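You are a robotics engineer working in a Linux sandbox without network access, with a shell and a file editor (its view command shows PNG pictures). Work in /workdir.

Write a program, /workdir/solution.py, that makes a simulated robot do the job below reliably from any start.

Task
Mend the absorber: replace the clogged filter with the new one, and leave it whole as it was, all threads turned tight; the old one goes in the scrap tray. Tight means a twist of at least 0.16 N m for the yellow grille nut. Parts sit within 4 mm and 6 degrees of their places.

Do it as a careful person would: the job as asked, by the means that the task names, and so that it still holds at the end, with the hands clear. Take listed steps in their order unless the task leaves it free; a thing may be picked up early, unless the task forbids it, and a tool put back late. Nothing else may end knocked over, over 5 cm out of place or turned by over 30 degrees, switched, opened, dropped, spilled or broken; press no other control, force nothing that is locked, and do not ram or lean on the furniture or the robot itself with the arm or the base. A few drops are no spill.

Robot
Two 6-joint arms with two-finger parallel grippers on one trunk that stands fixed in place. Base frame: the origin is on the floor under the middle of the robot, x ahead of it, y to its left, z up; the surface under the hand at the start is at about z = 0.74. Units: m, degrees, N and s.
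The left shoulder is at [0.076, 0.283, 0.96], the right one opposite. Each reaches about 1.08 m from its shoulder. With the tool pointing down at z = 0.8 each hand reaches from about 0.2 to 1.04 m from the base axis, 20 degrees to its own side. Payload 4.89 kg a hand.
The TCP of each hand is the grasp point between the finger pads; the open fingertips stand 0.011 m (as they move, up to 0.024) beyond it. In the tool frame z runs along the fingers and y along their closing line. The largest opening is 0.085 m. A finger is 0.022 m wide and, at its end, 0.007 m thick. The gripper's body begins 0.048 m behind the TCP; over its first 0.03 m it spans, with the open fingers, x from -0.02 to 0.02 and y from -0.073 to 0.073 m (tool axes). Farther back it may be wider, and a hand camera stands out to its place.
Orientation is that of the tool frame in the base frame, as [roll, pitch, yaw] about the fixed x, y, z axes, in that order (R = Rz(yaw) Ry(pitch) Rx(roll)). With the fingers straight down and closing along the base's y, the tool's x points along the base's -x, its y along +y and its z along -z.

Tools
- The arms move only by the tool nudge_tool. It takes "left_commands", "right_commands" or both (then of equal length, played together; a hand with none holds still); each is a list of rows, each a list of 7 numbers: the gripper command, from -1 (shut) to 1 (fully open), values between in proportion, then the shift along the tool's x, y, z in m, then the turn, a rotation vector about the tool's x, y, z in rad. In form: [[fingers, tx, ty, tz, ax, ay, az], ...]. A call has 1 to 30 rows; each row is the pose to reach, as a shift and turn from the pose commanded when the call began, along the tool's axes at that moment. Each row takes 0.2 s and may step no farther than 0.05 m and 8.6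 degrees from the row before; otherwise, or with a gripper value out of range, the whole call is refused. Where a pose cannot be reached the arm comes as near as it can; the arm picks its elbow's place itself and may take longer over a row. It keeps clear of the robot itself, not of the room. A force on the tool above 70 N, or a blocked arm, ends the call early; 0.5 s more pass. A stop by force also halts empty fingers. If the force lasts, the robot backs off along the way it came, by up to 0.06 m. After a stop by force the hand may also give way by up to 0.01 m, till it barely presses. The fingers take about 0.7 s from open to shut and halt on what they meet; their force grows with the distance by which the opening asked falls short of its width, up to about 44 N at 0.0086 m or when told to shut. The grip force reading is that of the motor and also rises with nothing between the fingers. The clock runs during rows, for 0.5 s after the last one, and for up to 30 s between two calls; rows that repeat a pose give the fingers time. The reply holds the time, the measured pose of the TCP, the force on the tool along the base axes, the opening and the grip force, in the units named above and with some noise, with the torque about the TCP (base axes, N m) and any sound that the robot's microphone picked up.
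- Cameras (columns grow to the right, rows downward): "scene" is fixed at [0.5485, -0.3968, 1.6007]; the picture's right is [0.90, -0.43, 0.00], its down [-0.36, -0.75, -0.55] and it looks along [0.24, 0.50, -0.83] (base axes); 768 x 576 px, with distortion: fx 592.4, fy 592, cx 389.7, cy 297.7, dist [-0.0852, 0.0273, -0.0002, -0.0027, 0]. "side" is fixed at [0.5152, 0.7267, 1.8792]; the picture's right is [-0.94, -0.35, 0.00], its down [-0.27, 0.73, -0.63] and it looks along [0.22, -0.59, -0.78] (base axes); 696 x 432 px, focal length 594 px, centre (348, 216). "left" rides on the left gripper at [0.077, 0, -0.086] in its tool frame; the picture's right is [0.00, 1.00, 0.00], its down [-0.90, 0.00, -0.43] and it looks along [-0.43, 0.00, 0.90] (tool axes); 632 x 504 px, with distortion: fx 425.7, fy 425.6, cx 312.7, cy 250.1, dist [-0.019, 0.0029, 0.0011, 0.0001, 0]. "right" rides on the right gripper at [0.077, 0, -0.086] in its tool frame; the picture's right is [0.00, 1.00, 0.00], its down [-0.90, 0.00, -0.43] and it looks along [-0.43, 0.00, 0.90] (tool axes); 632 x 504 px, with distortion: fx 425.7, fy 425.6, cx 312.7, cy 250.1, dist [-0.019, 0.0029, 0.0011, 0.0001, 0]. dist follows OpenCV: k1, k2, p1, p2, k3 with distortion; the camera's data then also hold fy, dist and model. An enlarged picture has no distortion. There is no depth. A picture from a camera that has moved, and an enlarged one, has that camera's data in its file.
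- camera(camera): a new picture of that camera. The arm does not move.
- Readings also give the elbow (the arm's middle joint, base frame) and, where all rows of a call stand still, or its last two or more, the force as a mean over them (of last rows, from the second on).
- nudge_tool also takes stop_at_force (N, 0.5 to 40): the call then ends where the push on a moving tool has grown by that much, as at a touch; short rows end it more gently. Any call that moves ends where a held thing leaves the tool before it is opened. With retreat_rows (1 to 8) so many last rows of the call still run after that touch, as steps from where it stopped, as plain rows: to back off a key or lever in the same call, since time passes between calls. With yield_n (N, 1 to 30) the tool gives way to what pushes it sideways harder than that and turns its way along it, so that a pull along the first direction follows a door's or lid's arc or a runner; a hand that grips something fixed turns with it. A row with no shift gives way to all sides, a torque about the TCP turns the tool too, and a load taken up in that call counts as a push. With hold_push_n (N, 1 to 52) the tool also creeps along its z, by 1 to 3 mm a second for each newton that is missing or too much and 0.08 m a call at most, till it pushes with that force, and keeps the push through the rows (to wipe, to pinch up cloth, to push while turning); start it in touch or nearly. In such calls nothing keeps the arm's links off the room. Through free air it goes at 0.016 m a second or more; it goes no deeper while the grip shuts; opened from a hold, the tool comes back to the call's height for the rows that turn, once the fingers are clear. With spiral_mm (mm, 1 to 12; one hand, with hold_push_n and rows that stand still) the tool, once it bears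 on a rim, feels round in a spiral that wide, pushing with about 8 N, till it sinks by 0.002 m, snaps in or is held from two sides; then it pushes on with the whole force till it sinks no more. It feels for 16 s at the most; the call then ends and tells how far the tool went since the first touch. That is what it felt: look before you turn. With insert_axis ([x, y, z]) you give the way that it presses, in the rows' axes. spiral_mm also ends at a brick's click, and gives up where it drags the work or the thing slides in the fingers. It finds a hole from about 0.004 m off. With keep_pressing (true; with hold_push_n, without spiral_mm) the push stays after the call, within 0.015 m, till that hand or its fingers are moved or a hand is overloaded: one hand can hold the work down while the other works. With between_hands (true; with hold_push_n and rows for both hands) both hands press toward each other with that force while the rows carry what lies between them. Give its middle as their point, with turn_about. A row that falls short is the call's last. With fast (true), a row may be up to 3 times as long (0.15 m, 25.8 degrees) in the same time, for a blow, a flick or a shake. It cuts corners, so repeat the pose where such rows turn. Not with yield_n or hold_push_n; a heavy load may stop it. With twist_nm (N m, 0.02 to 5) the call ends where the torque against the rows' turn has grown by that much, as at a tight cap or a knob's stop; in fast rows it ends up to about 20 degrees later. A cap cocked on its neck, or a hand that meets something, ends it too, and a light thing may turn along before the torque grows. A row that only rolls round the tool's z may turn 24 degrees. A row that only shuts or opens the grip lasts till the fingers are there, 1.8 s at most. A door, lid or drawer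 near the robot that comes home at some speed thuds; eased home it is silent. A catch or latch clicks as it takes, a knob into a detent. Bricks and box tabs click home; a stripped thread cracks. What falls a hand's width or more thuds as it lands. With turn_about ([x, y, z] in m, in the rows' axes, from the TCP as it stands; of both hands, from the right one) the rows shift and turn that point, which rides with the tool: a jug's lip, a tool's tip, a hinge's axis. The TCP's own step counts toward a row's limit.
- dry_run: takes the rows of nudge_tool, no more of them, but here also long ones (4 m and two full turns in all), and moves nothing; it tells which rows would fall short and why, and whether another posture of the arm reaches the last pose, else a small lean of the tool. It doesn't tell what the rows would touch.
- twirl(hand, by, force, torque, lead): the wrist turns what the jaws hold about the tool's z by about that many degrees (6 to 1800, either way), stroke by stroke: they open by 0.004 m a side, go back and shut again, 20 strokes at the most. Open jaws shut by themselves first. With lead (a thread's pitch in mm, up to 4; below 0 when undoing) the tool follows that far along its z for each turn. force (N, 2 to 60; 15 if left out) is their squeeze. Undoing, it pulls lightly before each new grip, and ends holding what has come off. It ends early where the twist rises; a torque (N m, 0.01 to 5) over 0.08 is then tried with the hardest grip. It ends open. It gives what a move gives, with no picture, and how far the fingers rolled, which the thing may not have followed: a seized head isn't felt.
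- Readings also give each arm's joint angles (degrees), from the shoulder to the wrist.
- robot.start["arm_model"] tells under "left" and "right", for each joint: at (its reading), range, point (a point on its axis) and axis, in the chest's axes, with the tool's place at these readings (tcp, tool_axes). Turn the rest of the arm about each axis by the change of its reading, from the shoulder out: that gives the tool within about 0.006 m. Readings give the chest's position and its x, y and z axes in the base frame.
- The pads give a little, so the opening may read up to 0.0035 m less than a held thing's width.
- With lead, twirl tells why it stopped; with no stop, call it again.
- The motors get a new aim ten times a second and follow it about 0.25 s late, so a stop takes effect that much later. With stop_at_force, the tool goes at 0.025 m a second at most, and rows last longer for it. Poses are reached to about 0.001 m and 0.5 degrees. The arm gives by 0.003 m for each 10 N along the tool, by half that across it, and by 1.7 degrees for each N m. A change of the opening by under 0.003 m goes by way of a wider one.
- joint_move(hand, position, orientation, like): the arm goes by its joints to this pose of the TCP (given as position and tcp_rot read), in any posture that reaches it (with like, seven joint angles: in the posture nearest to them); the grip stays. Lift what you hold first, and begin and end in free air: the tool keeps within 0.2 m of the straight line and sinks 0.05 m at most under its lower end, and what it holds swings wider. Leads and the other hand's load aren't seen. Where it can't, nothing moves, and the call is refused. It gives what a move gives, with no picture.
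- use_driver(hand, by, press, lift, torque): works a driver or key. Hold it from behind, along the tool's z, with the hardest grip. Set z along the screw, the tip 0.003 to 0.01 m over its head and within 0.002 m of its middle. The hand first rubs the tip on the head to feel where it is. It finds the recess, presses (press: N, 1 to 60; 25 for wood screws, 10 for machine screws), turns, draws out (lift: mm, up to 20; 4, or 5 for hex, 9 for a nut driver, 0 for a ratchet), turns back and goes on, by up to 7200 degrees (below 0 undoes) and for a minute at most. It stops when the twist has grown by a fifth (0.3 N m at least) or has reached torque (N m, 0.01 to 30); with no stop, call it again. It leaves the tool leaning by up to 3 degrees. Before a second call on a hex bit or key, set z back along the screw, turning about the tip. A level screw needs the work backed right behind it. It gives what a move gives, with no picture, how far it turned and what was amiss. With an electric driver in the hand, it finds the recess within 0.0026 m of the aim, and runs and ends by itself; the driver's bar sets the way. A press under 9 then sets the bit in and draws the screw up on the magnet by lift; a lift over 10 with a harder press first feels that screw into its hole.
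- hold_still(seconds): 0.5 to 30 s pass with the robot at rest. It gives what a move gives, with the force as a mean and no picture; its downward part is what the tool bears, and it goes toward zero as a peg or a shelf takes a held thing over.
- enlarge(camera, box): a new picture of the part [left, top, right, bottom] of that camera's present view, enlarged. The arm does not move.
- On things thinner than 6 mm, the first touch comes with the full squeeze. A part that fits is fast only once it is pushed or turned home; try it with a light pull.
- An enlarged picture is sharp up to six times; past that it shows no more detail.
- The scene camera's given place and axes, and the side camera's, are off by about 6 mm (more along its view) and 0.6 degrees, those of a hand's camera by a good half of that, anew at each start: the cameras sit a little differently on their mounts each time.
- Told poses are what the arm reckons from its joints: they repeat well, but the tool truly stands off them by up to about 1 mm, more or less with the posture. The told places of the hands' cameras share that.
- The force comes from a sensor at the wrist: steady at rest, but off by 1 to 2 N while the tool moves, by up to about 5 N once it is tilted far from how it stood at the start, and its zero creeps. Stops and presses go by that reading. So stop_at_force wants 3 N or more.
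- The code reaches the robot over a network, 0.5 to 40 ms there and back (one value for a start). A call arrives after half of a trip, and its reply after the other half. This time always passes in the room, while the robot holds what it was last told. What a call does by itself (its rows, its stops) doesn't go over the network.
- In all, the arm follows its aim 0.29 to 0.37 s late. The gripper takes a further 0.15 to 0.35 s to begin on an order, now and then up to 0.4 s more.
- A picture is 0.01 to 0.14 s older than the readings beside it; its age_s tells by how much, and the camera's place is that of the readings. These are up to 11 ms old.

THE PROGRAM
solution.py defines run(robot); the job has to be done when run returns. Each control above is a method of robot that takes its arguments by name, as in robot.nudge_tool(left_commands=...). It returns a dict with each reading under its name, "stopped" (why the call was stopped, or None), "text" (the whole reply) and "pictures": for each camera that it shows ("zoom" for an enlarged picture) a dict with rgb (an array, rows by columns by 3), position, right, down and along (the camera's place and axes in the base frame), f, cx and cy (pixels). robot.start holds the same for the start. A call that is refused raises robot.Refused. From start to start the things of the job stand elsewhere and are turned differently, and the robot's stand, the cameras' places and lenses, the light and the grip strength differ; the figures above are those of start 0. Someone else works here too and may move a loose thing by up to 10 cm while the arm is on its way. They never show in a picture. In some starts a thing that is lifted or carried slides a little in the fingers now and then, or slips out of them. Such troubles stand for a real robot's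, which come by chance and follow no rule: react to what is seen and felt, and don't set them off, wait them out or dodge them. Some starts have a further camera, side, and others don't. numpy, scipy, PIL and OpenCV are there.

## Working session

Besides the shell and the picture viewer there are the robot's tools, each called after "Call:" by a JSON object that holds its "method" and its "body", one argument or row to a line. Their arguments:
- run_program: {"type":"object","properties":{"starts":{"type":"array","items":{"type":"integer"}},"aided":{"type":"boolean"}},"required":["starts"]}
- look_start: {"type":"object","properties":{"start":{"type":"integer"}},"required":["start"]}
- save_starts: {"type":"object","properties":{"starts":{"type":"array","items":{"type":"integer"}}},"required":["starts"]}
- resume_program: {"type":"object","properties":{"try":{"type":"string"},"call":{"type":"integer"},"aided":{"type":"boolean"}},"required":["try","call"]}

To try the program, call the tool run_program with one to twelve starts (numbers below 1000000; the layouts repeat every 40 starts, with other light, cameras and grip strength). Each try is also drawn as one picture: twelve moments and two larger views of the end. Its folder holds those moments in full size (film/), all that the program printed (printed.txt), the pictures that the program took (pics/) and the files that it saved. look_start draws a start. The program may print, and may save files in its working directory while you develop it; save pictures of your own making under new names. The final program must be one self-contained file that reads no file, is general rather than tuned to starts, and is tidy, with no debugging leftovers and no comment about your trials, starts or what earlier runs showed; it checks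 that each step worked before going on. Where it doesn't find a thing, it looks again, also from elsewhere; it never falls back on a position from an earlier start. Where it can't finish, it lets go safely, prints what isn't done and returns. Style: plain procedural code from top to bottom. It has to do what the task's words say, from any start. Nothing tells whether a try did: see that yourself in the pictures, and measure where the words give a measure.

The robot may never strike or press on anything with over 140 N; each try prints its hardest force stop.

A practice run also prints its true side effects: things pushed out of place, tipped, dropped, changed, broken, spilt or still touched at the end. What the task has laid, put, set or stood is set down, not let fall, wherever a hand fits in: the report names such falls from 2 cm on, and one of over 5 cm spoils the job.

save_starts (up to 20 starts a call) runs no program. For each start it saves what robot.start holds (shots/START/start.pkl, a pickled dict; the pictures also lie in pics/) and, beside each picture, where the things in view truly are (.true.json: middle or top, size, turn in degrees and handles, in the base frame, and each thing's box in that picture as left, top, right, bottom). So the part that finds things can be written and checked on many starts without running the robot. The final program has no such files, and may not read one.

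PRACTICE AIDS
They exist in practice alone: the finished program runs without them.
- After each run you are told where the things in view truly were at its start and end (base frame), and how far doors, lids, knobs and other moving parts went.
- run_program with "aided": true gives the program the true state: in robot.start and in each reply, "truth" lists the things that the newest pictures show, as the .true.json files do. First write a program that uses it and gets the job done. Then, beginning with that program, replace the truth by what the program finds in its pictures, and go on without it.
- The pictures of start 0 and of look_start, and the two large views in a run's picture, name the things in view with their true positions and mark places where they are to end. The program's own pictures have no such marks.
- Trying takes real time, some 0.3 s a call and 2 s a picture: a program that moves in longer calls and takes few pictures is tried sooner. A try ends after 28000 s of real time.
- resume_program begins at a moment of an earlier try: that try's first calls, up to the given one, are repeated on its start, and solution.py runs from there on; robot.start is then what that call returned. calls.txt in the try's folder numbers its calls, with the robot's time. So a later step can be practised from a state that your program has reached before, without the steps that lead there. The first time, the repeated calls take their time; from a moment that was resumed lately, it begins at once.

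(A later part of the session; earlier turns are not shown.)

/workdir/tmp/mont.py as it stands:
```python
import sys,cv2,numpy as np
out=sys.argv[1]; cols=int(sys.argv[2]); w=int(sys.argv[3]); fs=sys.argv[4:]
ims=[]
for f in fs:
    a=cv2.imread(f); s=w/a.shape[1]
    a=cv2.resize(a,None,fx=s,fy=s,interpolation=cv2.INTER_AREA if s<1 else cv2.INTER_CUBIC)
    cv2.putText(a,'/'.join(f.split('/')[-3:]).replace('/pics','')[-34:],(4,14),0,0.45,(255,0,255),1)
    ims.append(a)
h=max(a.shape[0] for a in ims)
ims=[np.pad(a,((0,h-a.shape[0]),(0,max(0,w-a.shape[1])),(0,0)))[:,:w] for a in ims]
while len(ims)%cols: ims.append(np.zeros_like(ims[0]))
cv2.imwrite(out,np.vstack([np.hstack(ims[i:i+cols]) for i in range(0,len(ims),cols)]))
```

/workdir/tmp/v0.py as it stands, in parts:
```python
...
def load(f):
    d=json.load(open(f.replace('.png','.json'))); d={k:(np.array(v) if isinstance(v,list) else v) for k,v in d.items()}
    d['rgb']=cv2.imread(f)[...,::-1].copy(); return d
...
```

View /workdir/tmp/m.jpg

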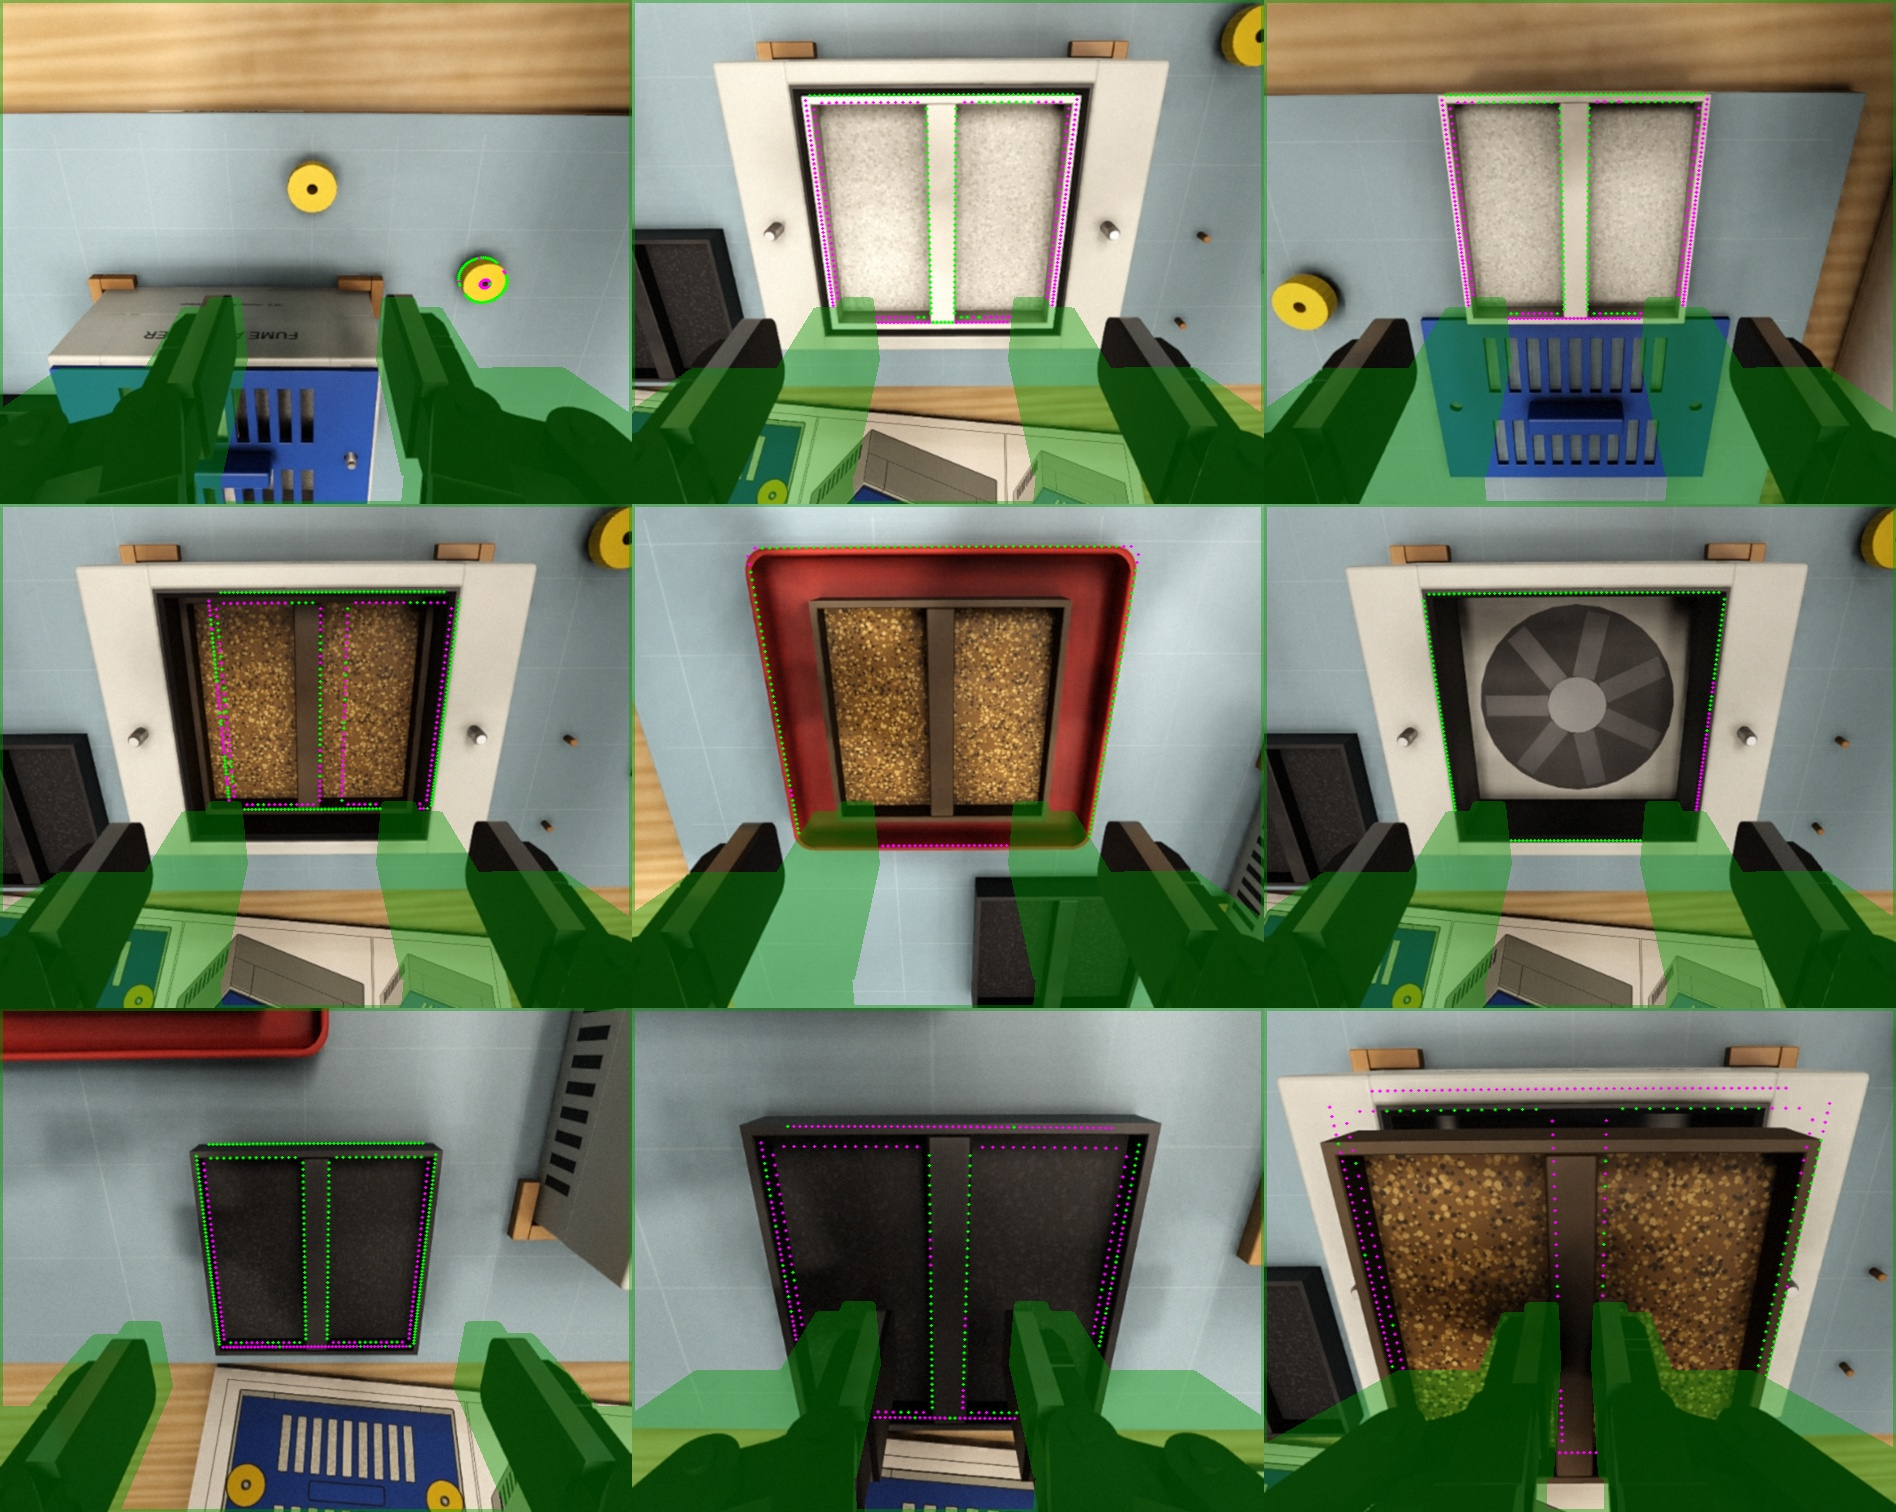

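```bash
cd /workdir; ls runs/006_start0 runs/013_start0; sed -n '/^def run/,$p' solution.py | head -70; python3 - <<'EOF'
import json,glob,numpy as np
for i in range(40):
    th={}
    for f in glob.glob(f'shots/{i}/pics/*.true.json'):
        for t in json.load(open(f))['things']:
            th.setdefault(t['name'],t)
    g=np.array(th['blue grille']['centre'])
    if i<2: print(list(th), th['scrap tray'])
EOF
```

```text
runs/006_start0:
calls.txt
film
film.png
log.txt
pics
printed.txt
solution.py

runs/013_start0:
calls.txt
film
film.png
log.txt
pics
printed.txt
solution.py
def run(robot):
    note(robot.start)
    A=np.array([0.82,0.12,0])
    h='left'; G[h]=-1
    def settle(p,yaw):
        for i in range(4):
            move(robot,h,p,yaw,hold=1)
    for dx,dy,dw in [(0,0,0),(0.002,0,0),(0.003,0,0),(0.004,0,0),(-0.001,0,0),(-0.002,0,0),(0,0.002,0),(0,0.003,0),(0,0,2),(0,0,3.5)]:
        log('---',dx,dy,dw)
        settle(A+[dx,dy,0.861],dw)
        move(robot,h,A+[dx,dy,0.845],dw,step=0.002,stop_at_force=4)
        rows(robot,h,[[-1,0,0,0.002,0,0,0]]*3,'press')
        move(robot,h,A+[dx,dy,0.861],dw)
    cam(robot,h); truth()
['new filter', 'white dust filter', 'blue grille', 'yellow grille nut', 'scrap tray'] {'name': 'scrap tray', 'top': [0.738, -0.15, 0.756], 'size': [0.152, 0.142], 'yaw': -90.0}
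['new filter', 'white dust filter', 'blue grille', 'yellow grille nut', 'scrap tray', 'absorber housing', 'absorber work board'] {'name': 'scrap tray', 'top': [0.738, -0.2, 0.756], 'size': [0.152, 0.142], 'yaw': -90.0}
```

```bash
cd /workdir; for r in 005 006 011 012 013 014; do echo == $r; tail -n 400 runs/${r}_start0/calls.txt | cut -c1-170 | tail -n 12; done; python3 tmp/mont.py tmp/m.jpg 4 480 shots/24/pics/000_left.png shots/11/pics/000_right.png shots/31/pics/000_right.png shots/21/pics/000_left.png shots/29/pics/000_right.png shots/34/pics/000_left.png runs/006_start0/pics/034_left.png runs/009_start0/pics/125_left.png
```

```text
== 005
9 11.4 s camera
10 13.3 s nudge_tool
11 13.3 s camera
12 14.5 s nudge_tool
13 15.4 s nudge_tool
14 17.2 s nudge_tool
15 17.2 s camera
16 56.4 s twirl
17 56.4 s camera
18 126.5 s twirl
19 126.5 s camera
20 126.6 s camera
== 006
19 192.4 s twirl
20 192.4 s camera
21 210.9 s twirl
22 210.9 s camera
23 212.6 s nudge_tool
24 212.6 s camera
25 217.1 s nudge_tool
26 217.1 s camera
27 217.1 s enlarge
28 217.1 s enlarge
29 218.6 s nudge_tool
30 218.6 s camera
== 011
258 525.5 s nudge_tool
259 525.5 s camera
260 528.5 s nudge_tool
261 529.8 s nudge_tool
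262 531.0 s nudge_tool
263 532.8 s nudge_tool
264 532.8 s camera
265 534.1 s nudge_tool
266 535.3 s nudge_tool
267 535.3 s camera
268 536.6 s nudge_tool
269 536.6 s camera
== 012
402 701.8 s camera
403 705.1 s nudge_tool
404 706.9 s nudge_tool
405 708.1 s nudge_tool
406 709.8 s nudge_tool
407 709.8 s camera
408 710.8 s nudge_tool
409 710.9 s camera
410 712.1 s nudge_tool
411 713.3 s nudge_tool
412 714.6 s nudge_tool
413 715.8 s nudge_tool
== 013
485 791.7 s nudge_tool
486 792.7 s nudge_tool
487 793.8 s nudge_tool
488 794.8 s nudge_tool
489 795.8 s nudge_tool
490 796.9 s nudge_tool
491 797.9 s nudge_tool
492 798.9 s nudge_tool
493 800.0 s nudge_tool
494 801.0 s nudge_tool
495 802.0 s nudge_tool
496 802.0 s camera
== 014
265 528.6 s nudge_tool
266 530.1 s nudge_tool
267 531.4 s nudge_tool
268 532.2 s nudge_tool
269 533.2 s nudge_tool
270 534.3 s nudge_tool
271 535.3 s nudge_tool
272 536.3 s nudge_tool
273 537.9 s nudge_tool
274 539.1 s nudge_tool
275 539.9 s nudge_tool
276 539.9 s camera
```

View /workdir/tmp/m.jpg

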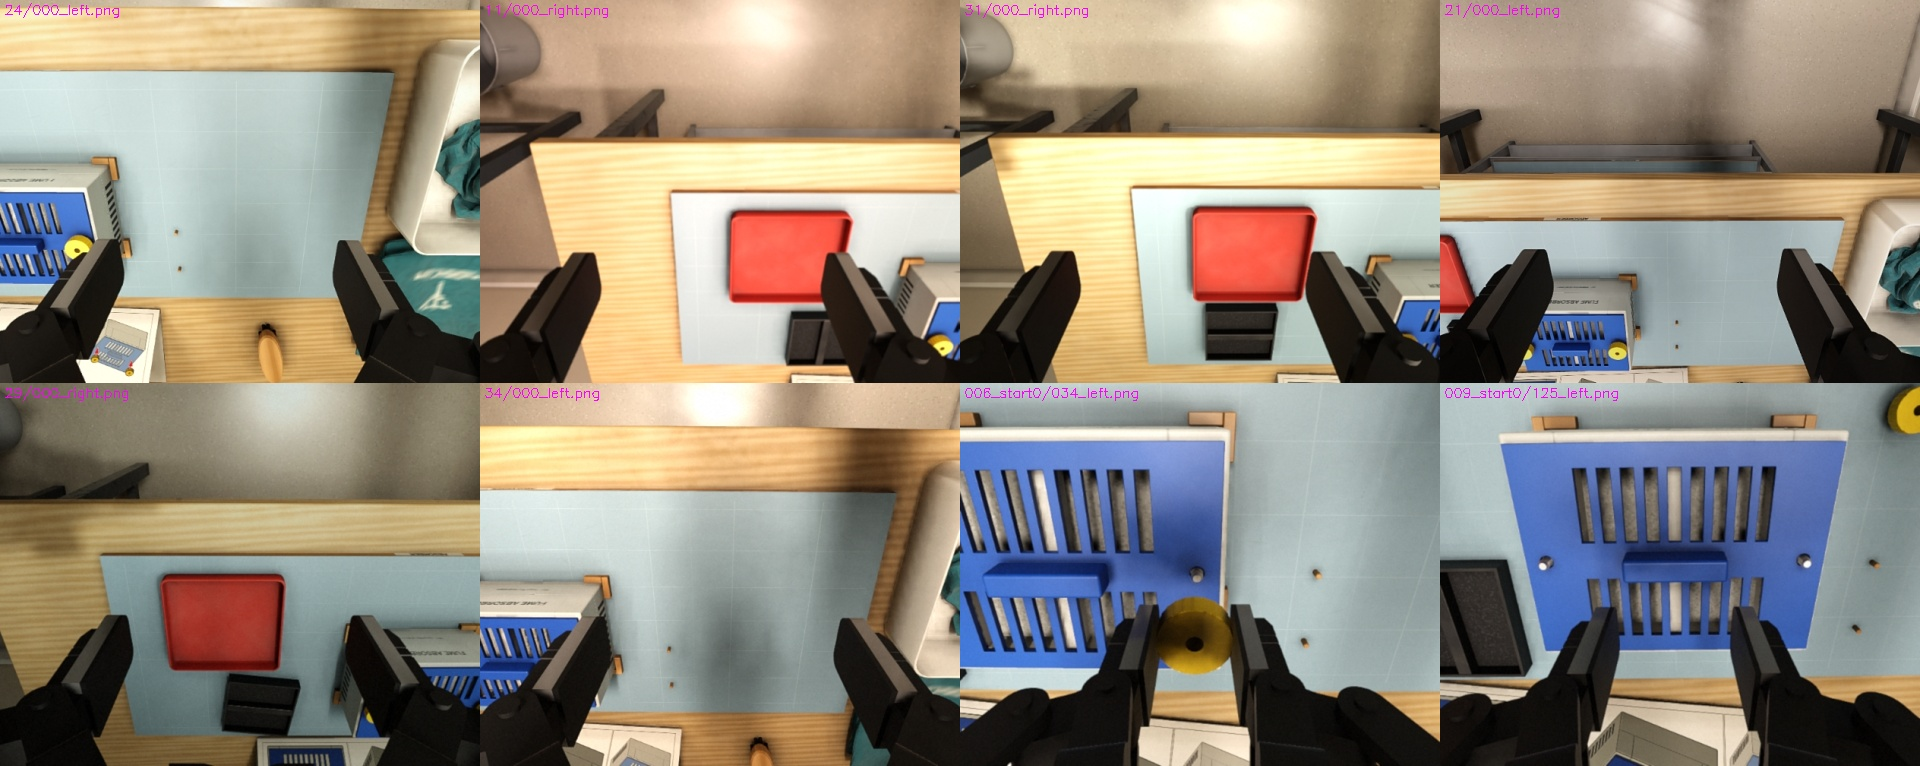

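```bash
cd /workdir; for r in 007 008 009; do echo == $r; sed -n '/^def W/,$p' runs/${r}_start0/solution.py | tail -n +2 | head -48; done; grep -h -m3 "STOP" -A3 runs/008_start0/log.txt | cut -c1-260 | head -20
```

```text
== 007
def run(robot):
    note(robot.start)
    A=np.array([0.82,0.12,0])
    h='left'; G[h]=-1
    move(robot,h,A+[-0.08,0.16,0.80],0)
    move(robot,h,A+[-0.08,0.16,0.77],0,step=0.003,stop_at_force=4); cam(robot,h); truth('nut')
    grip(robot,h,0); cam(robot,h); truth('nut')
    move(robot,h,A+[-0.08,0.16,0.90],0); cam(robot,h)
    move(robot,h,A+[0,-0.073,0.90],-130)
    move(robot,h,A+[0,-0.073,0.856],-130,hold=2)
    grip(robot,h,-1)
    for i in range(8):
        rows(robot,h,[[-1,0,0,0,0,0,np.radians(-1.5)]]*3)
    cam(robot,h); truth('nut')
    z=0.856
    for i in range(9):
        roll(robot,h,-280)
        rows(robot,h,[[-1,0,0,-0.0015,0,0,0]]*3,'pull')
        cam(robot,h); truth('nut')
        if S[h+'_mean force'][2]>-1.5: break
        rows(robot,h,[[-1,0,0,0.0008,0,0,0]],'relax')
        grip(robot,h,W(0.04))
        roll(robot,h,280)
        grip(robot,h,-1)
    p,R=pose(h)
    move(robot,h,p+[0,0,0.02],step=0.005,stop_at_force=6); cam(robot,h); truth('nut')
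== 008
def run(robot):
    note(robot.start)
    A=np.array([0.82,0.12,0])
    h='left'; G[h]=-1
    for i in range(9):
        roll(robot,h,S[h+'_joint angles'][6]-150)
        rows(robot,h,[[-1,0,0,-0.002,0,0,0]]*3,'pull')
        cam(robot,h); truth('nut')
        if S[h+'_mean force'][2]>-1.5: break
        rows(robot,h,[[-1,0,0,0.0012,0,0,0]],'relax')
        grip(robot,h,W(0.04))
        roll(robot,h,300)
        grip(robot,h,-1)
    p,R=pose(h)
    r=move(robot,h,p+[0,0,0.02],step=0.005,stop_at_force=6); cam(robot,h); truth('nut')
== 009
def run(robot):
    note(robot.start)
    A=np.array([0.82,0.12,0])
    h='left'; G[h]=-1
    move(robot,h,A+[0,-0.073,0.90],0)
    move(robot,h,A+[-0.14,0.05,0.90],0)
    move(robot,h,A+[-0.14,0.05,0.79],0)
    move(robot,h,A+[-0.14,0.05,0.77],0,step=0.003,stop_at_force=4)
    grip(robot,h,0)
    move(robot,h,A+[-0.14,0.05,0.92],0); cam(robot,h)
    move(robot,h,A+[0,0,0.92],0); cam(robot,h)
    move(robot,h,A+[0,0,0.90],-90,g=W(0.03)); cam(robot,h)
    move(robot,h,A+[0,0,0.857],-90,hold=2); cam(robot,h)
    grip(robot,h,-1); cam(robot,h); truth('grille')
    move(robot,h,A+[0,0,0.88],-90,step=0.005,stop_at_force=8,hold=2); cam(robot,h); truth('grille')
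    move(robot,h,A+[0,0,0.90],-90,hold=2); cam(robot,h)
    move(robot,h,A+[0.0,0.30,0.90],-90); cam(robot,h)
    move(robot,h,A+[0.0,0.30,0.80],-90)
    move(robot,h,A+[0.0,0.30,0.77],-90,step=0.003,stop_at_force=4); truth('grille')
    grip(robot,h,W(0.03))
    move(robot,h,A+[0.0,0.30,0.90],-90,g=1); cam(robot,h)
    move(robot,h,A+[0,0,0.92],0); cam(robot,h)
    move(robot,h,A+[0,0,0.92],-90); cam(robot,h)
    move(robot,h,A+[0,0,0.88],0,g=-1,hold=3); cam(robot,h)
    move(robot,h,A+[0,0,0.83],0,step=0.003,stop_at_force=3); cam(robot,h)
    move(robot,h,A+[0,0,0.86],0,g=W(0.03),hold=3); cam(robot,h)
    move(robot,h,A+[0,0,0.82],0,step=0.003,stop_at_force=3); cam(robot,h)
    p,R=pose(h)
    move(robot,h,p+[0,0,0.0025],0)
    grip(robot,h,-1); cam(robot,h); truth('filter')
    move(robot,h,A+[0,0,0.88],0,step=0.005,stop_at_force=8,hold=2); cam(robot,h); truth('filter')
    move(robot,h,A+[0,0,0.90],0,hold=2); cam(robot,h)
    move(robot,h,A+[-0.05,0.15,0.90],0); cam(robot,h); cam(robot,'scene')
```

```bash
cd /workdir; for r in 011 014; do echo == $r; sed -n '/^def run/,$p' runs/${r}_start0/solution.py | head -60; done; grep -h "|" runs/0{09,10,11,12,14}_start0/log.txt | sed 's/[-0-9.]\+/N/g' | sort | uniq -c | sort -rn | head -20 | cut -c1-220
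```

```text
== 011
def run(robot):
    note(robot.start)
    A=np.array([0.82,0.12,0])
    h='left'; G[h]=1
    take(robot,h,[0.675,0],0,0.7835)
    move(robot,h,A+[0,0,0.87],0); move(robot,h,A+[0,0,0.862],0,hold=2); cam(robot,h); truth('filter')
    move(robot,h,A+[0,0,0.83],0,step=0.003,stop_at_force=4); cam(robot,h); truth('filter')
    probe(robot,h,'f')
    move(robot,h,A+[0,0,0.81],0,step=0.003,stop_at_force=4); cam(robot,h); truth('filter')
    grip(robot,h,W(0.03)); move(robot,h,A+[0,0,0.89],0,g=W(0.03)); cam(robot,h)
    take(robot,h,[0.695,0.42],0,0.7835)
    move(robot,h,A+[0,0,0.87],0); move(robot,h,A+[0,0,0.862],0,hold=2); cam(robot,h); truth('filter')
    move(robot,h,A+[0,0,0.83],0,step=0.003,stop_at_force=4); cam(robot,h); truth('filter')
    grip(robot,h,W(0.03)); move(robot,h,A+[0,0,0.89],0,g=W(0.03)); cam(robot,h)
    take(robot,h,[0.82,0.419],-90,0.782)
    move(robot,h,A+[0,0,0.88],-90); move(robot,h,A+[0,0,0.872],-90,hold=2); cam(robot,h); truth('blue')
    move(robot,h,A+[0,0,0.86],-90,step=0.002,stop_at_force=4); cam(robot,h); truth('blue')
    probe(robot,h,'g')
    move(robot,h,A+[0,0,0.85],-90,step=0.002,stop_at_force=4); cam(robot,h); truth('blue')
    grip(robot,h,W(0.03)); move(robot,h,A+[0,0,0.89],-90,g=W(0.03)); cam(robot,h)
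    take(robot,h,[0.741,0.279],0,0.7775)
    move(robot,h,A+[0,0.073,0.89],0); cam(robot,h)
    move(robot,h,A+[0,0.073,0.868],0,hold=2); cam(robot,h); truth('nut')
== 014
def run(robot):
    note(robot.start)
    A=np.array([0.82,0.12,0])
    h='left'; G[h]=-1
    def settle(p,yaw):
        for i in range(4):
            move(robot,h,p,yaw,hold=1)
    for dx,dy,dw in [(0,0,0),(0.002,0,0),(0.003,0,0),(0.004,0,0),(-0.001,0,0),(-0.002,0,0),(0,0.002,0),(0,0.003,0),(0,0,2),(0,0,3.5)]:
        log('---',dx,dy,dw)
        settle(A+[dx,dy,0.861],dw)
        move(robot,h,A+[dx,dy,0.845],dw,step=0.002,stop_at_force=4)
        rows(robot,h,[[-1,0,0,0.002,0,0,0]]*3,'press')
        move(robot,h,A+[dx,dy,0.861],dw)
    cam(robot,h); truth()
     90     | left_mean force: [N, N, N]
     30     | stopped in row N (left hand): the force on the tool changed by as much as was asked; the commanded pose now lies on the row's line, as far along as th
      7     | stopped in row N (left hand): the force on the tool changed by as much as was asked; the commanded pose now lies on the row's line, as far along as t
      3     | right_mean force: [N, N, N]
      1     | stopped in row N (right hand): the force on the tool changed by as much as was asked; the commanded pose now lies on the row's line, as far along as t
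      1     | stopped in row N (left hand): the torque grew by the amount asked; the commanded pose is now the measured one
```

```bash
cd /workdir; sed -n '/^def run/,$p' runs/012_start0/solution.py | head -60; cut -c1-200 runs/012_start0/log.txt | head -60
```

```text
def run(robot):
    note(robot.start)
    A=np.array([0.82,0.12,0])
    h='left'; G[h]=-1
    for dx,dy in [(0,0),(0.001,0),(0.002,0),(0.003,0),(-0.001,0),(-0.002,0),(0,0.001),(0,0.002),(0,-0.001),(0,0)]:
        move(robot,h,A+[dx,0.073+dy,0.868],0,hold=1)
        move(robot,h,A+[dx,0.073+dy,0.855],0,step=0.001,stop_at_force=4)
        rows(robot,h,[[-1,0,0,0.0008,0,0,0]]*3,'press')
        move(robot,h,A+[dx,0.073+dy,0.868],0)
    move(robot,h,A+[0,0.073,0.868],140,hold=1); cam(robot,h); truth('nut')
    move(robot,h,A+[0,0.073,0.855],140,step=0.001,stop_at_force=4); cam(robot,h); truth('nut')
    rows(robot,h,[[-1,0,0,0.0015,0,0,0]]*3,'press')
    for i in range(9):
        for k in range(3):
            r=roll(robot,h,95,twist_nm=0.1); cam(robot,h); truth('nut')
            if r['stopped']: break
        if r['stopped']: break
        rows(robot,h,[[-1,0,0,-0.002,0,0,0]]*3,'pull')
        rows(robot,h,[[-1,0,0,0.002,0,0,0]]*3,'press')
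        grip(robot,h,W(0.04)); cam(robot,h); truth('nut')
        roll(robot,h,-285)
        grip(robot,h,-1)
        rows(robot,h,[[-1,0,0,0.0007,0,0,0]]*3,'press')
    for i in range(4): rows(robot,h,[[-1,0,0,0,0,0,0]]*3,'rest')
move->[0.82  0.193 0.868] t 537.6 p [0.8204, 0.1937, 0.8678] yaw -0.1 [0.  0.3] F [-0.4, 0.0, -0.2] T [0.01, -0.06, 0.01] w 0.0279 g 43.8 el 62.3 q6 6.8 
move->[0.82  0.193 0.855] t 539.6 p [0.8204, 0.1937, 0.8622] yaw -0.1 [0.  0.3] F [-0.5, 0.2, 0.0] T [-0.02, -0.06, -0.01] w 0.0279 g 44.0 el 62.6 q6 6.8 STOP
    | stopped in row 7 (left hand): the force on the tool changed by as much as was asked; the commanded pose now lies on the row's line, as far along as th
press t 540.8 p [0.8204, 0.1937, 0.8622] yaw -0.0 [0.  0.3] F [-0.3, -0.2, 0.1] T [0.03, -0.04, 0.02] w 0.0279 g 43.7 el 62.6 q6 6.8 
    | left_mean force: [-0.24, -0.01, 0.12]
move->[0.82  0.193 0.868] t 541.8 p [0.8201, 0.1928, 0.8673] yaw -0.0 [-0.2 -0.2] F [-0.4, 0.1, -0.5] T [0.01, -0.06, 0.01] w 0.0279 g 43.8 el 63.0 q6 6.8 
move->[0.821 0.193 0.868] t 542.9 p [0.8196, 0.1928, 0.8682] yaw -0.0 [-0.2 -0.1] F [0.1, 0.3, -0.7] T [-0.05, 0.01, 0.01] w 0.0279 g 44.0 el 62.9 q6 6.8 
move->[0.821 0.193 0.855] t 544.8 p [0.8207, 0.1938, 0.8643] yaw -0.0 [0.2 0.1] F [-0.5, 0.5, 0.0] T [-0.06, -0.06, 0.0] w 0.0279 g 44.0 el 62.5 q6 6.9 STOP
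    | stopped in row 7 (left hand): the force on the tool changed by as much as was asked; the commanded pose now lies on the row's line, as far along as th
press t 546.0 p [0.8205, 0.1936, 0.8631] yaw -0.0 [0.2 0.2] F [-0.6, 0.2, -0.2] T [0.04, -0.08, 0.01] w 0.0279 g 43.9 el 62.5 q6 6.9 
    | left_mean force: [-0.46, 0.66, -0.33]
move->[0.821 0.193 0.868] t 546.9 p [0.8213, 0.1922, 0.8683] yaw 0.0 [ 0.  -0.3] F [-0.3, -0.1, -0.8] T [0.04, -0.05, 0.01] w 0.0279 g 43.3 el 62.6 q6 7.0 
move->[0.822 0.193 0.868] t 547.9 p [0.8216, 0.1932, 0.8685] yaw -0.0 [0.2 0.2] F [-0.3, -0.2, -0.5] T [0.04, -0.05, 0.0] w 0.0279 g 43.7 el 61.9 q6 6.9 
move->[0.822 0.193 0.855] t 549.9 p [0.8218, 0.1935, 0.8622] yaw -0.0 [0.2 0.3] F [-3.0, 1.8, -0.2] T [0.02, -0.04, 0.02] w 0.0279 g 44.0 el 62.1 q6 7.0 STOP
    | stopped in row 7 (left hand): the force on the tool changed by as much as was asked; the commanded pose now lies on the row's line, as far along as th
press t 551.1 p [0.8218, 0.1935, 0.8621] yaw 0.1 [0.2 0.3] F [-3.7, 1.5, 0.8] T [0.02, -0.04, 0.04] w 0.0279 g 44.0 el 62.1 q6 7.0 
    | left_mean force: [-3.59, 1.46, 0.74]
move->[0.822 0.193 0.868] t 552.1 p [0.8225, 0.1933, 0.8673] yaw -0.4 [-0.4 -0.3] F [-0.2, -0.3, -0.8] T [0.04, -0.04, 0.0] w 0.0279 g 43.6 el 62.5 q6 6.3 
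move->[0.823 0.193 0.868] t 553.2 p [0.823, 0.1916, 0.8683] yaw 0.1 [ 0.2 -0.1] F [-0.5, 0.0, -0.7] T [0.02, -0.08, 0.0] w 0.0279 g 44.1 el 61.8 q6 7.1 
move->[0.823 0.193 0.855] t 555.3 p [0.822, 0.1933, 0.862] yaw 0.1 [0.2 0.1] F [-4.0, 0.9, 0.8] T [0.08, 0.0, -0.01] w 0.0279 g 43.8 el 62.3 q6 7.0 STOP
    | stopped in row 8 (left hand): the force on the tool changed by as much as was asked; the commanded pose now lies on the row's line, as far along as th
press t 556.6 p [0.822, 0.1932, 0.862] yaw -0.0 [0.2 0.1] F [-4.4, 1.7, 2.6] T [0.01, 0.01, -0.02] w 0.0279 g 43.6 el 62.3 q6 7.0 
    | left_mean force: [-4.35, 1.35, 2.47]
move->[0.823 0.193 0.868] t 557.6 p [0.824, 0.1929, 0.8671] yaw 0.0 [-0.3 -0. ] F [-0.7, 0.1, -1.0] T [-0.02, -0.1, 0.0] w 0.0279 g 43.2 el 61.8 q6 6.8 
move->[0.819 0.193 0.868] t 558.6 p [0.8192, 0.1928, 0.8679] yaw 0.0 [-0.2 -0. ] F [0.1, -0.1, -0.9] T [0.02, 0.01, 0.01] w 0.0279 g 44.0 el 62.9 q6 6.9 
move->[0.819 0.193 0.855] t 561.0 p [0.8184, 0.1927, 0.8624] yaw 0.0 [ 0.3 -0.2] F [-0.7, -0.3, 0.8] T [0.03, -0.09, 0.01] w 0.0279 g 43.5 el 63.4 q6 7.1 STOP
    | stopped in row 9 (left hand): the force on the tool changed by as much as was asked; the commanded pose now lies on the row's line, as far along as th
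press t 562.3 p [0.8185, 0.1927, 0.8624] yaw 0.0 [ 0.3 -0.2] F [-0.4, 0.2, 2.4] T [-0.02, -0.08, 0.01] w 0.0279 g 43.9 el 63.5 q6 7.1 
    | left_mean force: [-0.47, 0.02, 2.07]
move->[0.819 0.193 0.868] t 563.1 p [0.819, 0.1939, 0.8666] yaw -0.0 [-0.2  0. ] F [-0.2, -0.3, -0.7] T [0.05, -0.04, 0.01] w 0.0279 g 44.4 el 63.1 q6 6.8 
move->[0.818 0.193 0.868] t 564.2 p [0.8184, 0.1929, 0.8686] yaw -0.0 [0.1 0.4] F [-0.4, 0.0, -1.1] T [0.01, -0.06, 0.01] w 0.0279 g 43.8 el 62.5 q6 7.0 
move->[0.818 0.193 0.855] t 566.7 p [0.8189, 0.1929, 0.8625] yaw 0.0 [-0.1 -0. ] F [0.1, 0.0, 0.1] T [0.0, 0.01, 0.01] w 0.0279 g 43.1 el 63.4 q6 6.9 STOP
    | stopped in row 10 (left hand): the force on the tool changed by as much as was asked; the commanded pose now lies on the row's line, as far along as t
press t 567.9 p [0.8185, 0.1919, 0.8626] yaw -0.0 [-0.1 -0.1] F [0.5, 0.8, 2.4] T [0.0, -0.02, 0.0] w 0.0279 g 43.2 el 63.4 q6 7.0 
    | left_mean force: [0.37, 0.8, 2.09]
move->[0.818 0.193 0.868] t 568.8 p [0.8177, 0.1932, 0.8664] yaw 0.0 [-0.2 -0. ] F [0.0, 0.3, -0.9] T [-0.04, -0.01, 0.0] w 0.0279 g 43.3 el 63.4 q6 6.9 
move->[0.82  0.194 0.868] t 569.8 p [0.8199, 0.194, 0.8688] yaw -0.0 [0.5 0.2] F [-0.4, -0.1, -0.8] T [0.02, -0.08, 0.0] w 0.0279 g 44.0 el 62.3 q6 7.0 
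move->[0.82  0.194 0.855] t 572.5 p [0.8201, 0.194, 0.8618] yaw 0.0 [ 0.2 -0.1] F [-0.7, -0.1, 0.1] T [0.0, -0.13, 0.01] w 0.0279 g 43.7 el 63.1 q6 6.9 STOP
    | stopped in row 11 (left hand): the force on the tool changed by as much as was asked; the commanded pose now lies on the row's line, as far along as t
press t 573.7 p [0.8201, 0.194, 0.8618] yaw 0.0 [ 0.2 -0.1] F [-0.5, 0.0, 2.8] T [0.0, -0.05, 0.02] w 0.0279 g 43.9 el 63.1 q6 6.9 
    | left_mean force: [-0.83, 0.02, 2.39]
move->[0.82  0.194 0.868] t 574.7 p [0.8201, 0.1943, 0.8671] yaw 0.0 [-0.3  0.1] F [-0.2, 0.1, -0.7] T [0.0, -0.05, 0.0] w 0.0275 g 43.7 el 62.8 q6 6.8 
move->[0.82  0.195 0.868] t 575.8 p [0.8193, 0.1946, 0.868] yaw 0.0 [ 0.2 -0.1] F [-0.7, 0.0, -0.4] T [0.02, -0.11, 0.0] w 0.0275 g 43.1 el 63.1 q6 6.9 
move->[0.82  0.195 0.855] t 577.7 p [0.8198, 0.1947, 0.8639] yaw -0.0 [-0.2 -0.1] F [-0.1, -0.9, -0.6] T [0.02, -0.05, 0.01] w 0.0275 g 43.6 el 63.3 q6 6.7 STOP
    | stopped in row 7 (left hand): the force on the tool changed by as much as was asked; the commanded pose now lies on the row's line, as far along as th
press t 578.9 p [0.8202, 0.1945, 0.8631] yaw -0.1 [-0.3 -0.1] F [-1.0, -2.7, 0.0] T [-0.03, -0.02, 0.01] w 0.0275 g 43.7 el 63.3 q6 6.6 
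    | left_mean force: [-0.96, -2.38, -0.08]
move->[0.82  0.195 0.868] t 579.8 p [0.8196, 0.1957, 0.8678] yaw -0.0 [0.4 0.2] F [-0.8, -0.3, -0.7] T [0.04, -0.13, 0.0] w 0.0275 g 43.7 el 62.7 q6 6.7 
move->[0.82  0.192 0.868] t 580.8 p [0.8203, 0.1921, 0.8681] yaw -0.1 [ 0.1 -0.3] F [-0.5, 0.3, -0.8] T [-0.04, -0.08, 0.0] w 0.0275 g 44.0 el 62.9 q6 7.0 
move->[0.82  0.192 0.855] t 583.1 p [0.8204, 0.193, 0.8621] yaw -0.1 [-0.2  0. ] F [-0.4, -0.2, 0.2] T [0.09, -0.02, 0.0] w 0.0275 g 43.9 el 63.0 q6 6.8 STOP
    | stopped in row 9 (left hand): the force on the tool changed by as much as was asked; the commanded pose now lies on the row's line, as far along as th
press t 584.3 p [0.8203, 0.193, 0.8621] yaw -0.0 [-0.2 -0.1] F [1.1, 2.3, 0.1] T [0.08, -0.04, 0.04] w 0.0275 g 43.5 el 63.1 q6 6.9 
    | left_mean force: [1.01, 2.39, 0.05]
move->[0.82  0.192 0.868] t 585.3 p [0.8196, 0.1901, 0.867] yaw -0.0 [-0.1 -0.1] F [-0.7, 0.1, -0.4] T [0.0, -0.1, 0.01] w 0.0275 g 44.1 el 62.7 q6 7.1 
move->[0.82  0.193 0.868] t 586.3 p [0.8203, 0.1938, 0.8682] yaw -0.0 [0.1 0.4] F [-0.2, -0.1, -0.6] T [0.01, -0.04, 0.0] w 0.0275 g 44.4 el 62.1 q6 6.9 
move->[0.82  0.193 0.855] t 588.9 p [0.8198, 0.1934, 0.8618] yaw 0.0 [-0.   0.1] F [-0.2, 0.2, 0.4] T [-0.04, 0.04, 0.03] w 0.0275 g 43.6 el 63.0 q6 6.9 STOP
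    | stopped in row 10 (left hand): the force on the tool changed by as much as was asked; the commanded pose now lies on the row's line, as far along as t
press t 590.2 p [0.8198, 0.1934, 0.8618] yaw 0.1 [-0.1  0.1] F [-0.8, 0.3, 3.1] T [-0.08, 0.01, 0.04] w 0.0275 g 43.6 el 63.0 q6 6.9 
    | left_mean force: [-0.3, 0.18, 2.16]
move->[0.82  0.193 0.868] t 591.1 p [0.8203, 0.1929, 0.8673] yaw 0.0 [ 0.4 -0.2] F [-0.4, 0.5, -0.4] T [-0.07, -0.07, 0.0] w 0.0275 g 43.5 el 62.6 q6 7.1 
```

```bash
cd /workdir; cut -c1-120 runs/014_start0/log.txt | grep -v '|' | head -36; cut -c1-190 runs/012_start0/log.txt | grep -v truth| sed -n '62,90p'
```

```text
--- 0 0 0
move->[0.82  0.12  0.861] t 461.4 p [0.8203, 0.1202, 0.8605] yaw 0.1 [-0. -0.] F [-0.3, 0.2, -0.7] T [-0.03, -0.05, 0.0]
move->[0.82  0.12  0.861] t 462.4 p [0.8203, 0.1202, 0.8606] yaw 0.1 [-0. -0.] F [-0.4, 0.6, -0.5] T [-0.09, -0.06, 0.01
move->[0.82  0.12  0.861] t 463.5 p [0.82, 0.1193, 0.8617] yaw -0.4 [-0.  0.] F [0.0, 0.4, -1.3] T [-0.06, -0.02, 0.01] 
move->[0.82  0.12  0.861] t 464.5 p [0.8204, 0.1201, 0.8613] yaw 0.1 [-0. -0.] F [-0.5, 0.3, -1.3] T [-0.04, -0.08, 0.0]
move->[0.82  0.12  0.845] t 466.9 p [0.8197, 0.1205, 0.8441] yaw 0.1 [-0. -0.] F [-0.4, 0.1, -0.3] T [-0.02, -0.06, 0.01
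press t 468.2 p [0.8198, 0.1206, 0.8428] yaw 0.1 [-0. -0.] F [-0.6, -0.1, -1.1] T [0.02, -0.09, 0.01] w 0.012 g 44.0 el 
move->[0.82  0.12  0.861] t 469.0 p [0.8195, 0.12, 0.8603] yaw 0.1 [-0. -0.] F [-0.1, 0.2, -1.6] T [-0.03, -0.02, 0.01] 
--- 0.002 0 0
move->[0.822 0.12  0.861] t 470.1 p [0.8221, 0.12, 0.8612] yaw 0.1 [-0. -0.] F [-0.5, 0.5, -1.3] T [-0.07, -0.07, 0.0] w
move->[0.822 0.12  0.861] t 471.1 p [0.8221, 0.12, 0.8609] yaw -0.4 [ 0. -0.] F [-0.2, 0.2, -1.0] T [-0.03, -0.03, 0.0] 
move->[0.822 0.12  0.861] t 472.1 p [0.8221, 0.12, 0.8611] yaw 0.1 [-0. -0.] F [-0.4, 0.1, -1.5] T [-0.02, -0.06, -0.01]
move->[0.822 0.12  0.861] t 473.2 p [0.8221, 0.12, 0.8611] yaw 0.1 [-0. -0.] F [-0.4, 0.0, -1.3] T [0.0, -0.06, -0.02] w
move->[0.822 0.12  0.845] t 474.5 p [0.822, 0.1199, 0.8576] yaw 0.1 [-0. -0.] F [-1.0, 0.0, 0.0] T [-0.04, -0.06, -0.03]
press t 475.7 p [0.8218, 0.1199, 0.8573] yaw 0.1 [-0.1 -0.2] F [-2.0, 0.3, 2.1] T [-0.06, -0.19, -0.01] w 0.012 g 44.0 e
move->[0.822 0.12  0.861] t 476.6 p [0.8217, 0.12, 0.8585] yaw 0.1 [-0.   0.1] F [-0.2, 0.0, -1.1] T [-0.01, -0.03, 0.0]
--- 0.003 0 0
move->[0.823 0.12  0.861] t 477.6 p [0.8227, 0.1195, 0.862] yaw 0.1 [-0. -0.] F [-0.5, 0.2, -1.3] T [-0.02, -0.08, -0.01
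move->[0.823 0.12  0.861] t 478.6 p [0.8231, 0.1204, 0.8612] yaw -0.4 [-0.  0.] F [-0.9, 0.1, -1.6] T [-0.01, -0.13, 0.0
move->[0.823 0.12  0.861] t 479.7 p [0.8241, 0.1198, 0.8608] yaw 0.1 [-0. -0.] F [-0.5, 0.0, -1.4] T [0.0, -0.08, 0.01] 
move->[0.823 0.12  0.861] t 480.7 p [0.8227, 0.1199, 0.861] yaw 0.1 [-0. -0.] F [-0.4, 0.6, -1.0] T [-0.08, -0.05, 0.01]
move->[0.823 0.12  0.845] t 482.2 p [0.823, 0.1197, 0.8581] yaw 0.1 [ 0.  -0.1] F [-0.3, 0.4, 1.5] T [-0.13, -0.13, 0.03
press t 483.4 p [0.8226, 0.1202, 0.8577] yaw 0.1 [ 0.  -0.4] F [-0.7, 0.4, 3.0] T [-0.01, -0.22, 0.0] w 0.012 g 43.9 el 
move->[0.823 0.12  0.861] t 484.3 p [0.8229, 0.12, 0.8586] yaw 0.1 [-0.   0.8] F [-0.9, 0.2, -0.9] T [-0.03, -0.06, -0.0
--- 0.004 0 0
move->[0.824 0.12  0.861] t 485.3 p [0.8235, 0.1197, 0.8613] yaw -0.4 [-0.  -0.4] F [-0.4, 0.3, -1.4] T [-0.04, -0.06, 0
move->[0.824 0.12  0.861] t 486.4 p [0.8245, 0.1191, 0.861] yaw 0.1 [0.2 0.1] F [-0.3, 0.3, -0.9] T [-0.05, -0.05, 0.02]
move->[0.824 0.12  0.861] t 487.4 p [0.8239, 0.1208, 0.8613] yaw 0.1 [-0.3  0.3] F [-0.3, 0.6, -1.0] T [-0.09, -0.05, 0.
move->[0.824 0.12  0.861] t 488.4 p [0.8238, 0.12, 0.8609] yaw 0.1 [ 0.  -0.3] F [-0.4, 0.3, -1.2] T [-0.03, -0.06, 0.02
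move->[0.824 0.12  0.845] t 489.9 p [0.8241, 0.1197, 0.8576] yaw 0.1 [ 0.  -0.8] F [-0.6, -0.1, -0.1] T [-0.01, -0.13, 0
press t 491.1 p [0.8245, 0.1195, 0.8576] yaw 0.1 [ 0.  -0.8] F [-1.3, -0.1, 3.1] T [-0.04, -0.27, -0.04] w 0.012 g 43.6 
move->[0.824 0.12  0.861] t 491.9 p [0.8236, 0.1203, 0.8591] yaw -0.0 [-0.   0.9] F [-0.4, 0.1, -1.0] T [-0.02, -0.08, 0
--- -0.001 0 0
move->[0.819 0.12  0.861] t 493.0 p [0.8189, 0.1202, 0.8606] yaw 0.0 [-0.  -0.2] F [-0.3, -0.1, -1.5] T [0.01, -0.06, 0.
move->[0.819 0.12  0.861] t 494.0 p [0.8188, 0.1203, 0.8616] yaw 0.0 [-0.  -0.2] F [-0.2, 0.0, -1.4] T [0.01, -0.04, 0.0
move->[0.819 0.12  0.861] t 495.0 p [0.8199, 0.1199, 0.8603] yaw 0.0 [-0.  -0.2] F [-0.4, 0.6, -1.2] T [-0.08, -0.05, 0.
move->[0.82  0.193 0.855] t 597.5 p [0.82, 0.1932, 0.8638] yaw 139.9 [-0.1  0.1] F [-0.2, 0.2, -0.2] T [-0.04, -0.03, 0.01] w 0.0275 g 43.2 el 62.8 q6 146.8 STOP
    | stopped in row 7 (left hand): the force on the tool changed by as much as was asked; the commanded pose now lies on the row's line, as far along as th
press t 598.8 p [0.8199, 0.1934, 0.862] yaw 139.9 [-0.   0.1] F [-0.2, 0.3, 0.0] T [-0.02, -0.04, 0.01] w 0.0275 g 43.6 el 62.9 q6 146.8 
    | left_mean force: [-0.55, 0.18, -0.18]
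roll 95 t 600.4 p [0.8196, 0.1934, 0.8618] yaw 45.4 [-0.1  0.1] F [0.5, -0.5, -0.6] T [0.16, 0.19, 0.03] w 0.0275 g 43.7 el 63.1 q6 52.2 
roll 95 t 602.0 p [0.8196, 0.1937, 0.8615] yaw -49.9 [-0.1 -0.1] F [-2.7, 0.9, -2.3] T [0.15, 0.06, 0.04] w 0.0275 g 43.7 el 63.2 q6 -43.0 
roll 95 t 603.7 p [0.8201, 0.1935, 0.8612] yaw -144.8 [-0.1  0. ] F [0.3, -0.5, -2.8] T [0.13, 0.12, 0.04] w 0.0275 g 43.8 el 63.1 q6 -138.0 
pull t 605.0 p [0.8198, 0.1936, 0.8613] yaw -144.8 [-0.1  0. ] F [-1.3, -0.6, -8.3] T [0.1, 0.0, -0.01] w 0.0275 g 43.3 el 63.3 q6 -137.9 
    | left_mean force: [-0.07, -0.25, -7.65]
press t 606.2 p [0.8202, 0.1936, 0.8613] yaw -144.8 [-0.1 -0.1] F [-3.1, 0.8, -4.7] T [0.12, 0.1, -0.02] w 0.0275 g 43.9 el 63.2 q6 -137.9 
    | left_mean force: [-3.34, 1.03, -4.7]
grip -0.05882352941176472 t 608.7 p [0.8202, 0.1936, 0.8613] yaw -144.8 [-0.2 -0.1] F [-0.1, 0.4, -0.5] T [-0.05, -0.02, 0.01] w 0.0403 g 0.0 el 63.3 q6 -138.0 
    | left_mean force: [-0.47, 0.07, -0.58]
roll -285 t 611.9 p [0.82, 0.1936, 0.8624] yaw 140.2 [-0.3 -0.2] F [0.0, 0.1, -0.1] T [-0.01, -0.01, 0.01] w 0.0403 g 0.1 el 63.4 q6 147.0 
grip -1 t 613.8 p [0.82, 0.1935, 0.8626] yaw 140.2 [-0.3 -0.2] F [-0.5, 0.2, 0.4] T [-0.03, -0.06, -0.01] w 0.0275 g 44.3 el 63.3 q6 146.9 
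    | left_mean force: [-0.48, 0.1, -0.05]
press t 615.0 p [0.82, 0.1935, 0.8626] yaw 140.1 [-0.3 -0.2] F [-0.4, 0.4, 2.0] T [-0.04, -0.05, -0.01] w 0.0275 g 43.4 el 63.3 q6 146.9 
    | left_mean force: [-0.7, 0.22, 2.15]
roll 95 t 616.6 p [0.82, 0.1935, 0.8623] yaw 44.8 [-0.3  0.3] F [0.6, -0.4, 2.4] T [0.06, 0.1, 0.0] w 0.0275 g 44.0 el 62.9 q6 51.6 
roll 95 t 618.3 p [0.8199, 0.1937, 0.862] yaw -49.8 [-0.1  0.2] F [-0.6, 0.3, 2.5] T [-0.01, -0.12, 0.03] w 0.0275 g 44.2 el 63.0 q6 -43.0 
roll 95 t 620.0 p [0.82, 0.1935, 0.8619] yaw -144.8 [-0.   0.2] F [1.5, -0.2, -0.1] T [0.13, 0.11, 0.01] w 0.0275 g 43.6 el 62.8 q6 -138.0 
pull t 621.2 p [0.82, 0.1936, 0.8619] yaw -144.8 [-0.1  0.2] F [1.0, -0.8, -5.8] T [0.16, 0.06, -0.01] w 0.0275 g 43.4 el 63.0 q6 -138.0 
    | left_mean force: [0.97, -0.45, -3.94]
press t 622.4 p [0.8199, 0.1936, 0.8619] yaw -144.8 [-0.2  0.1] F [0.3, -0.2, -0.2] T [0.09, 0.06, 0.01] w 0.0275 g 43.7 el 63.0 q6 -138.0 
    | left_mean force: [-0.26, -0.28, -0.15]
grip -0.05882352941176472 t 624.1 p [0.82, 0.1936, 0.8619] yaw -144.8 [-0.2  0.1] F [-0.7, 0.4, -0.3] T [-0.04, -0.11, 0.0] w 0.0399 g 0.0 el 63.0 q6 -138.0 
    | left_mean force: [-0.35, 0.11, -0.49]
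roll -285 t 627.3 p [0.8199, 0.1933, 0.8618] yaw 140.2 [-0.1  0.1] F [-0.6, 0.3, -0.2] T [-0.04, -0.1, 0.02] w 0.0399 g 0.1 el 63.0 q6 147.1 
grip -1 t 629.0 p [0.8199, 0.1934, 0.8619] yaw 140.1 [0.1 0.1] F [-0.5, 0.7, 0.2] T [-0.06, -0.05, 0.0] w 0.0275 g 43.8 el 63.0 q6 147.0 
```

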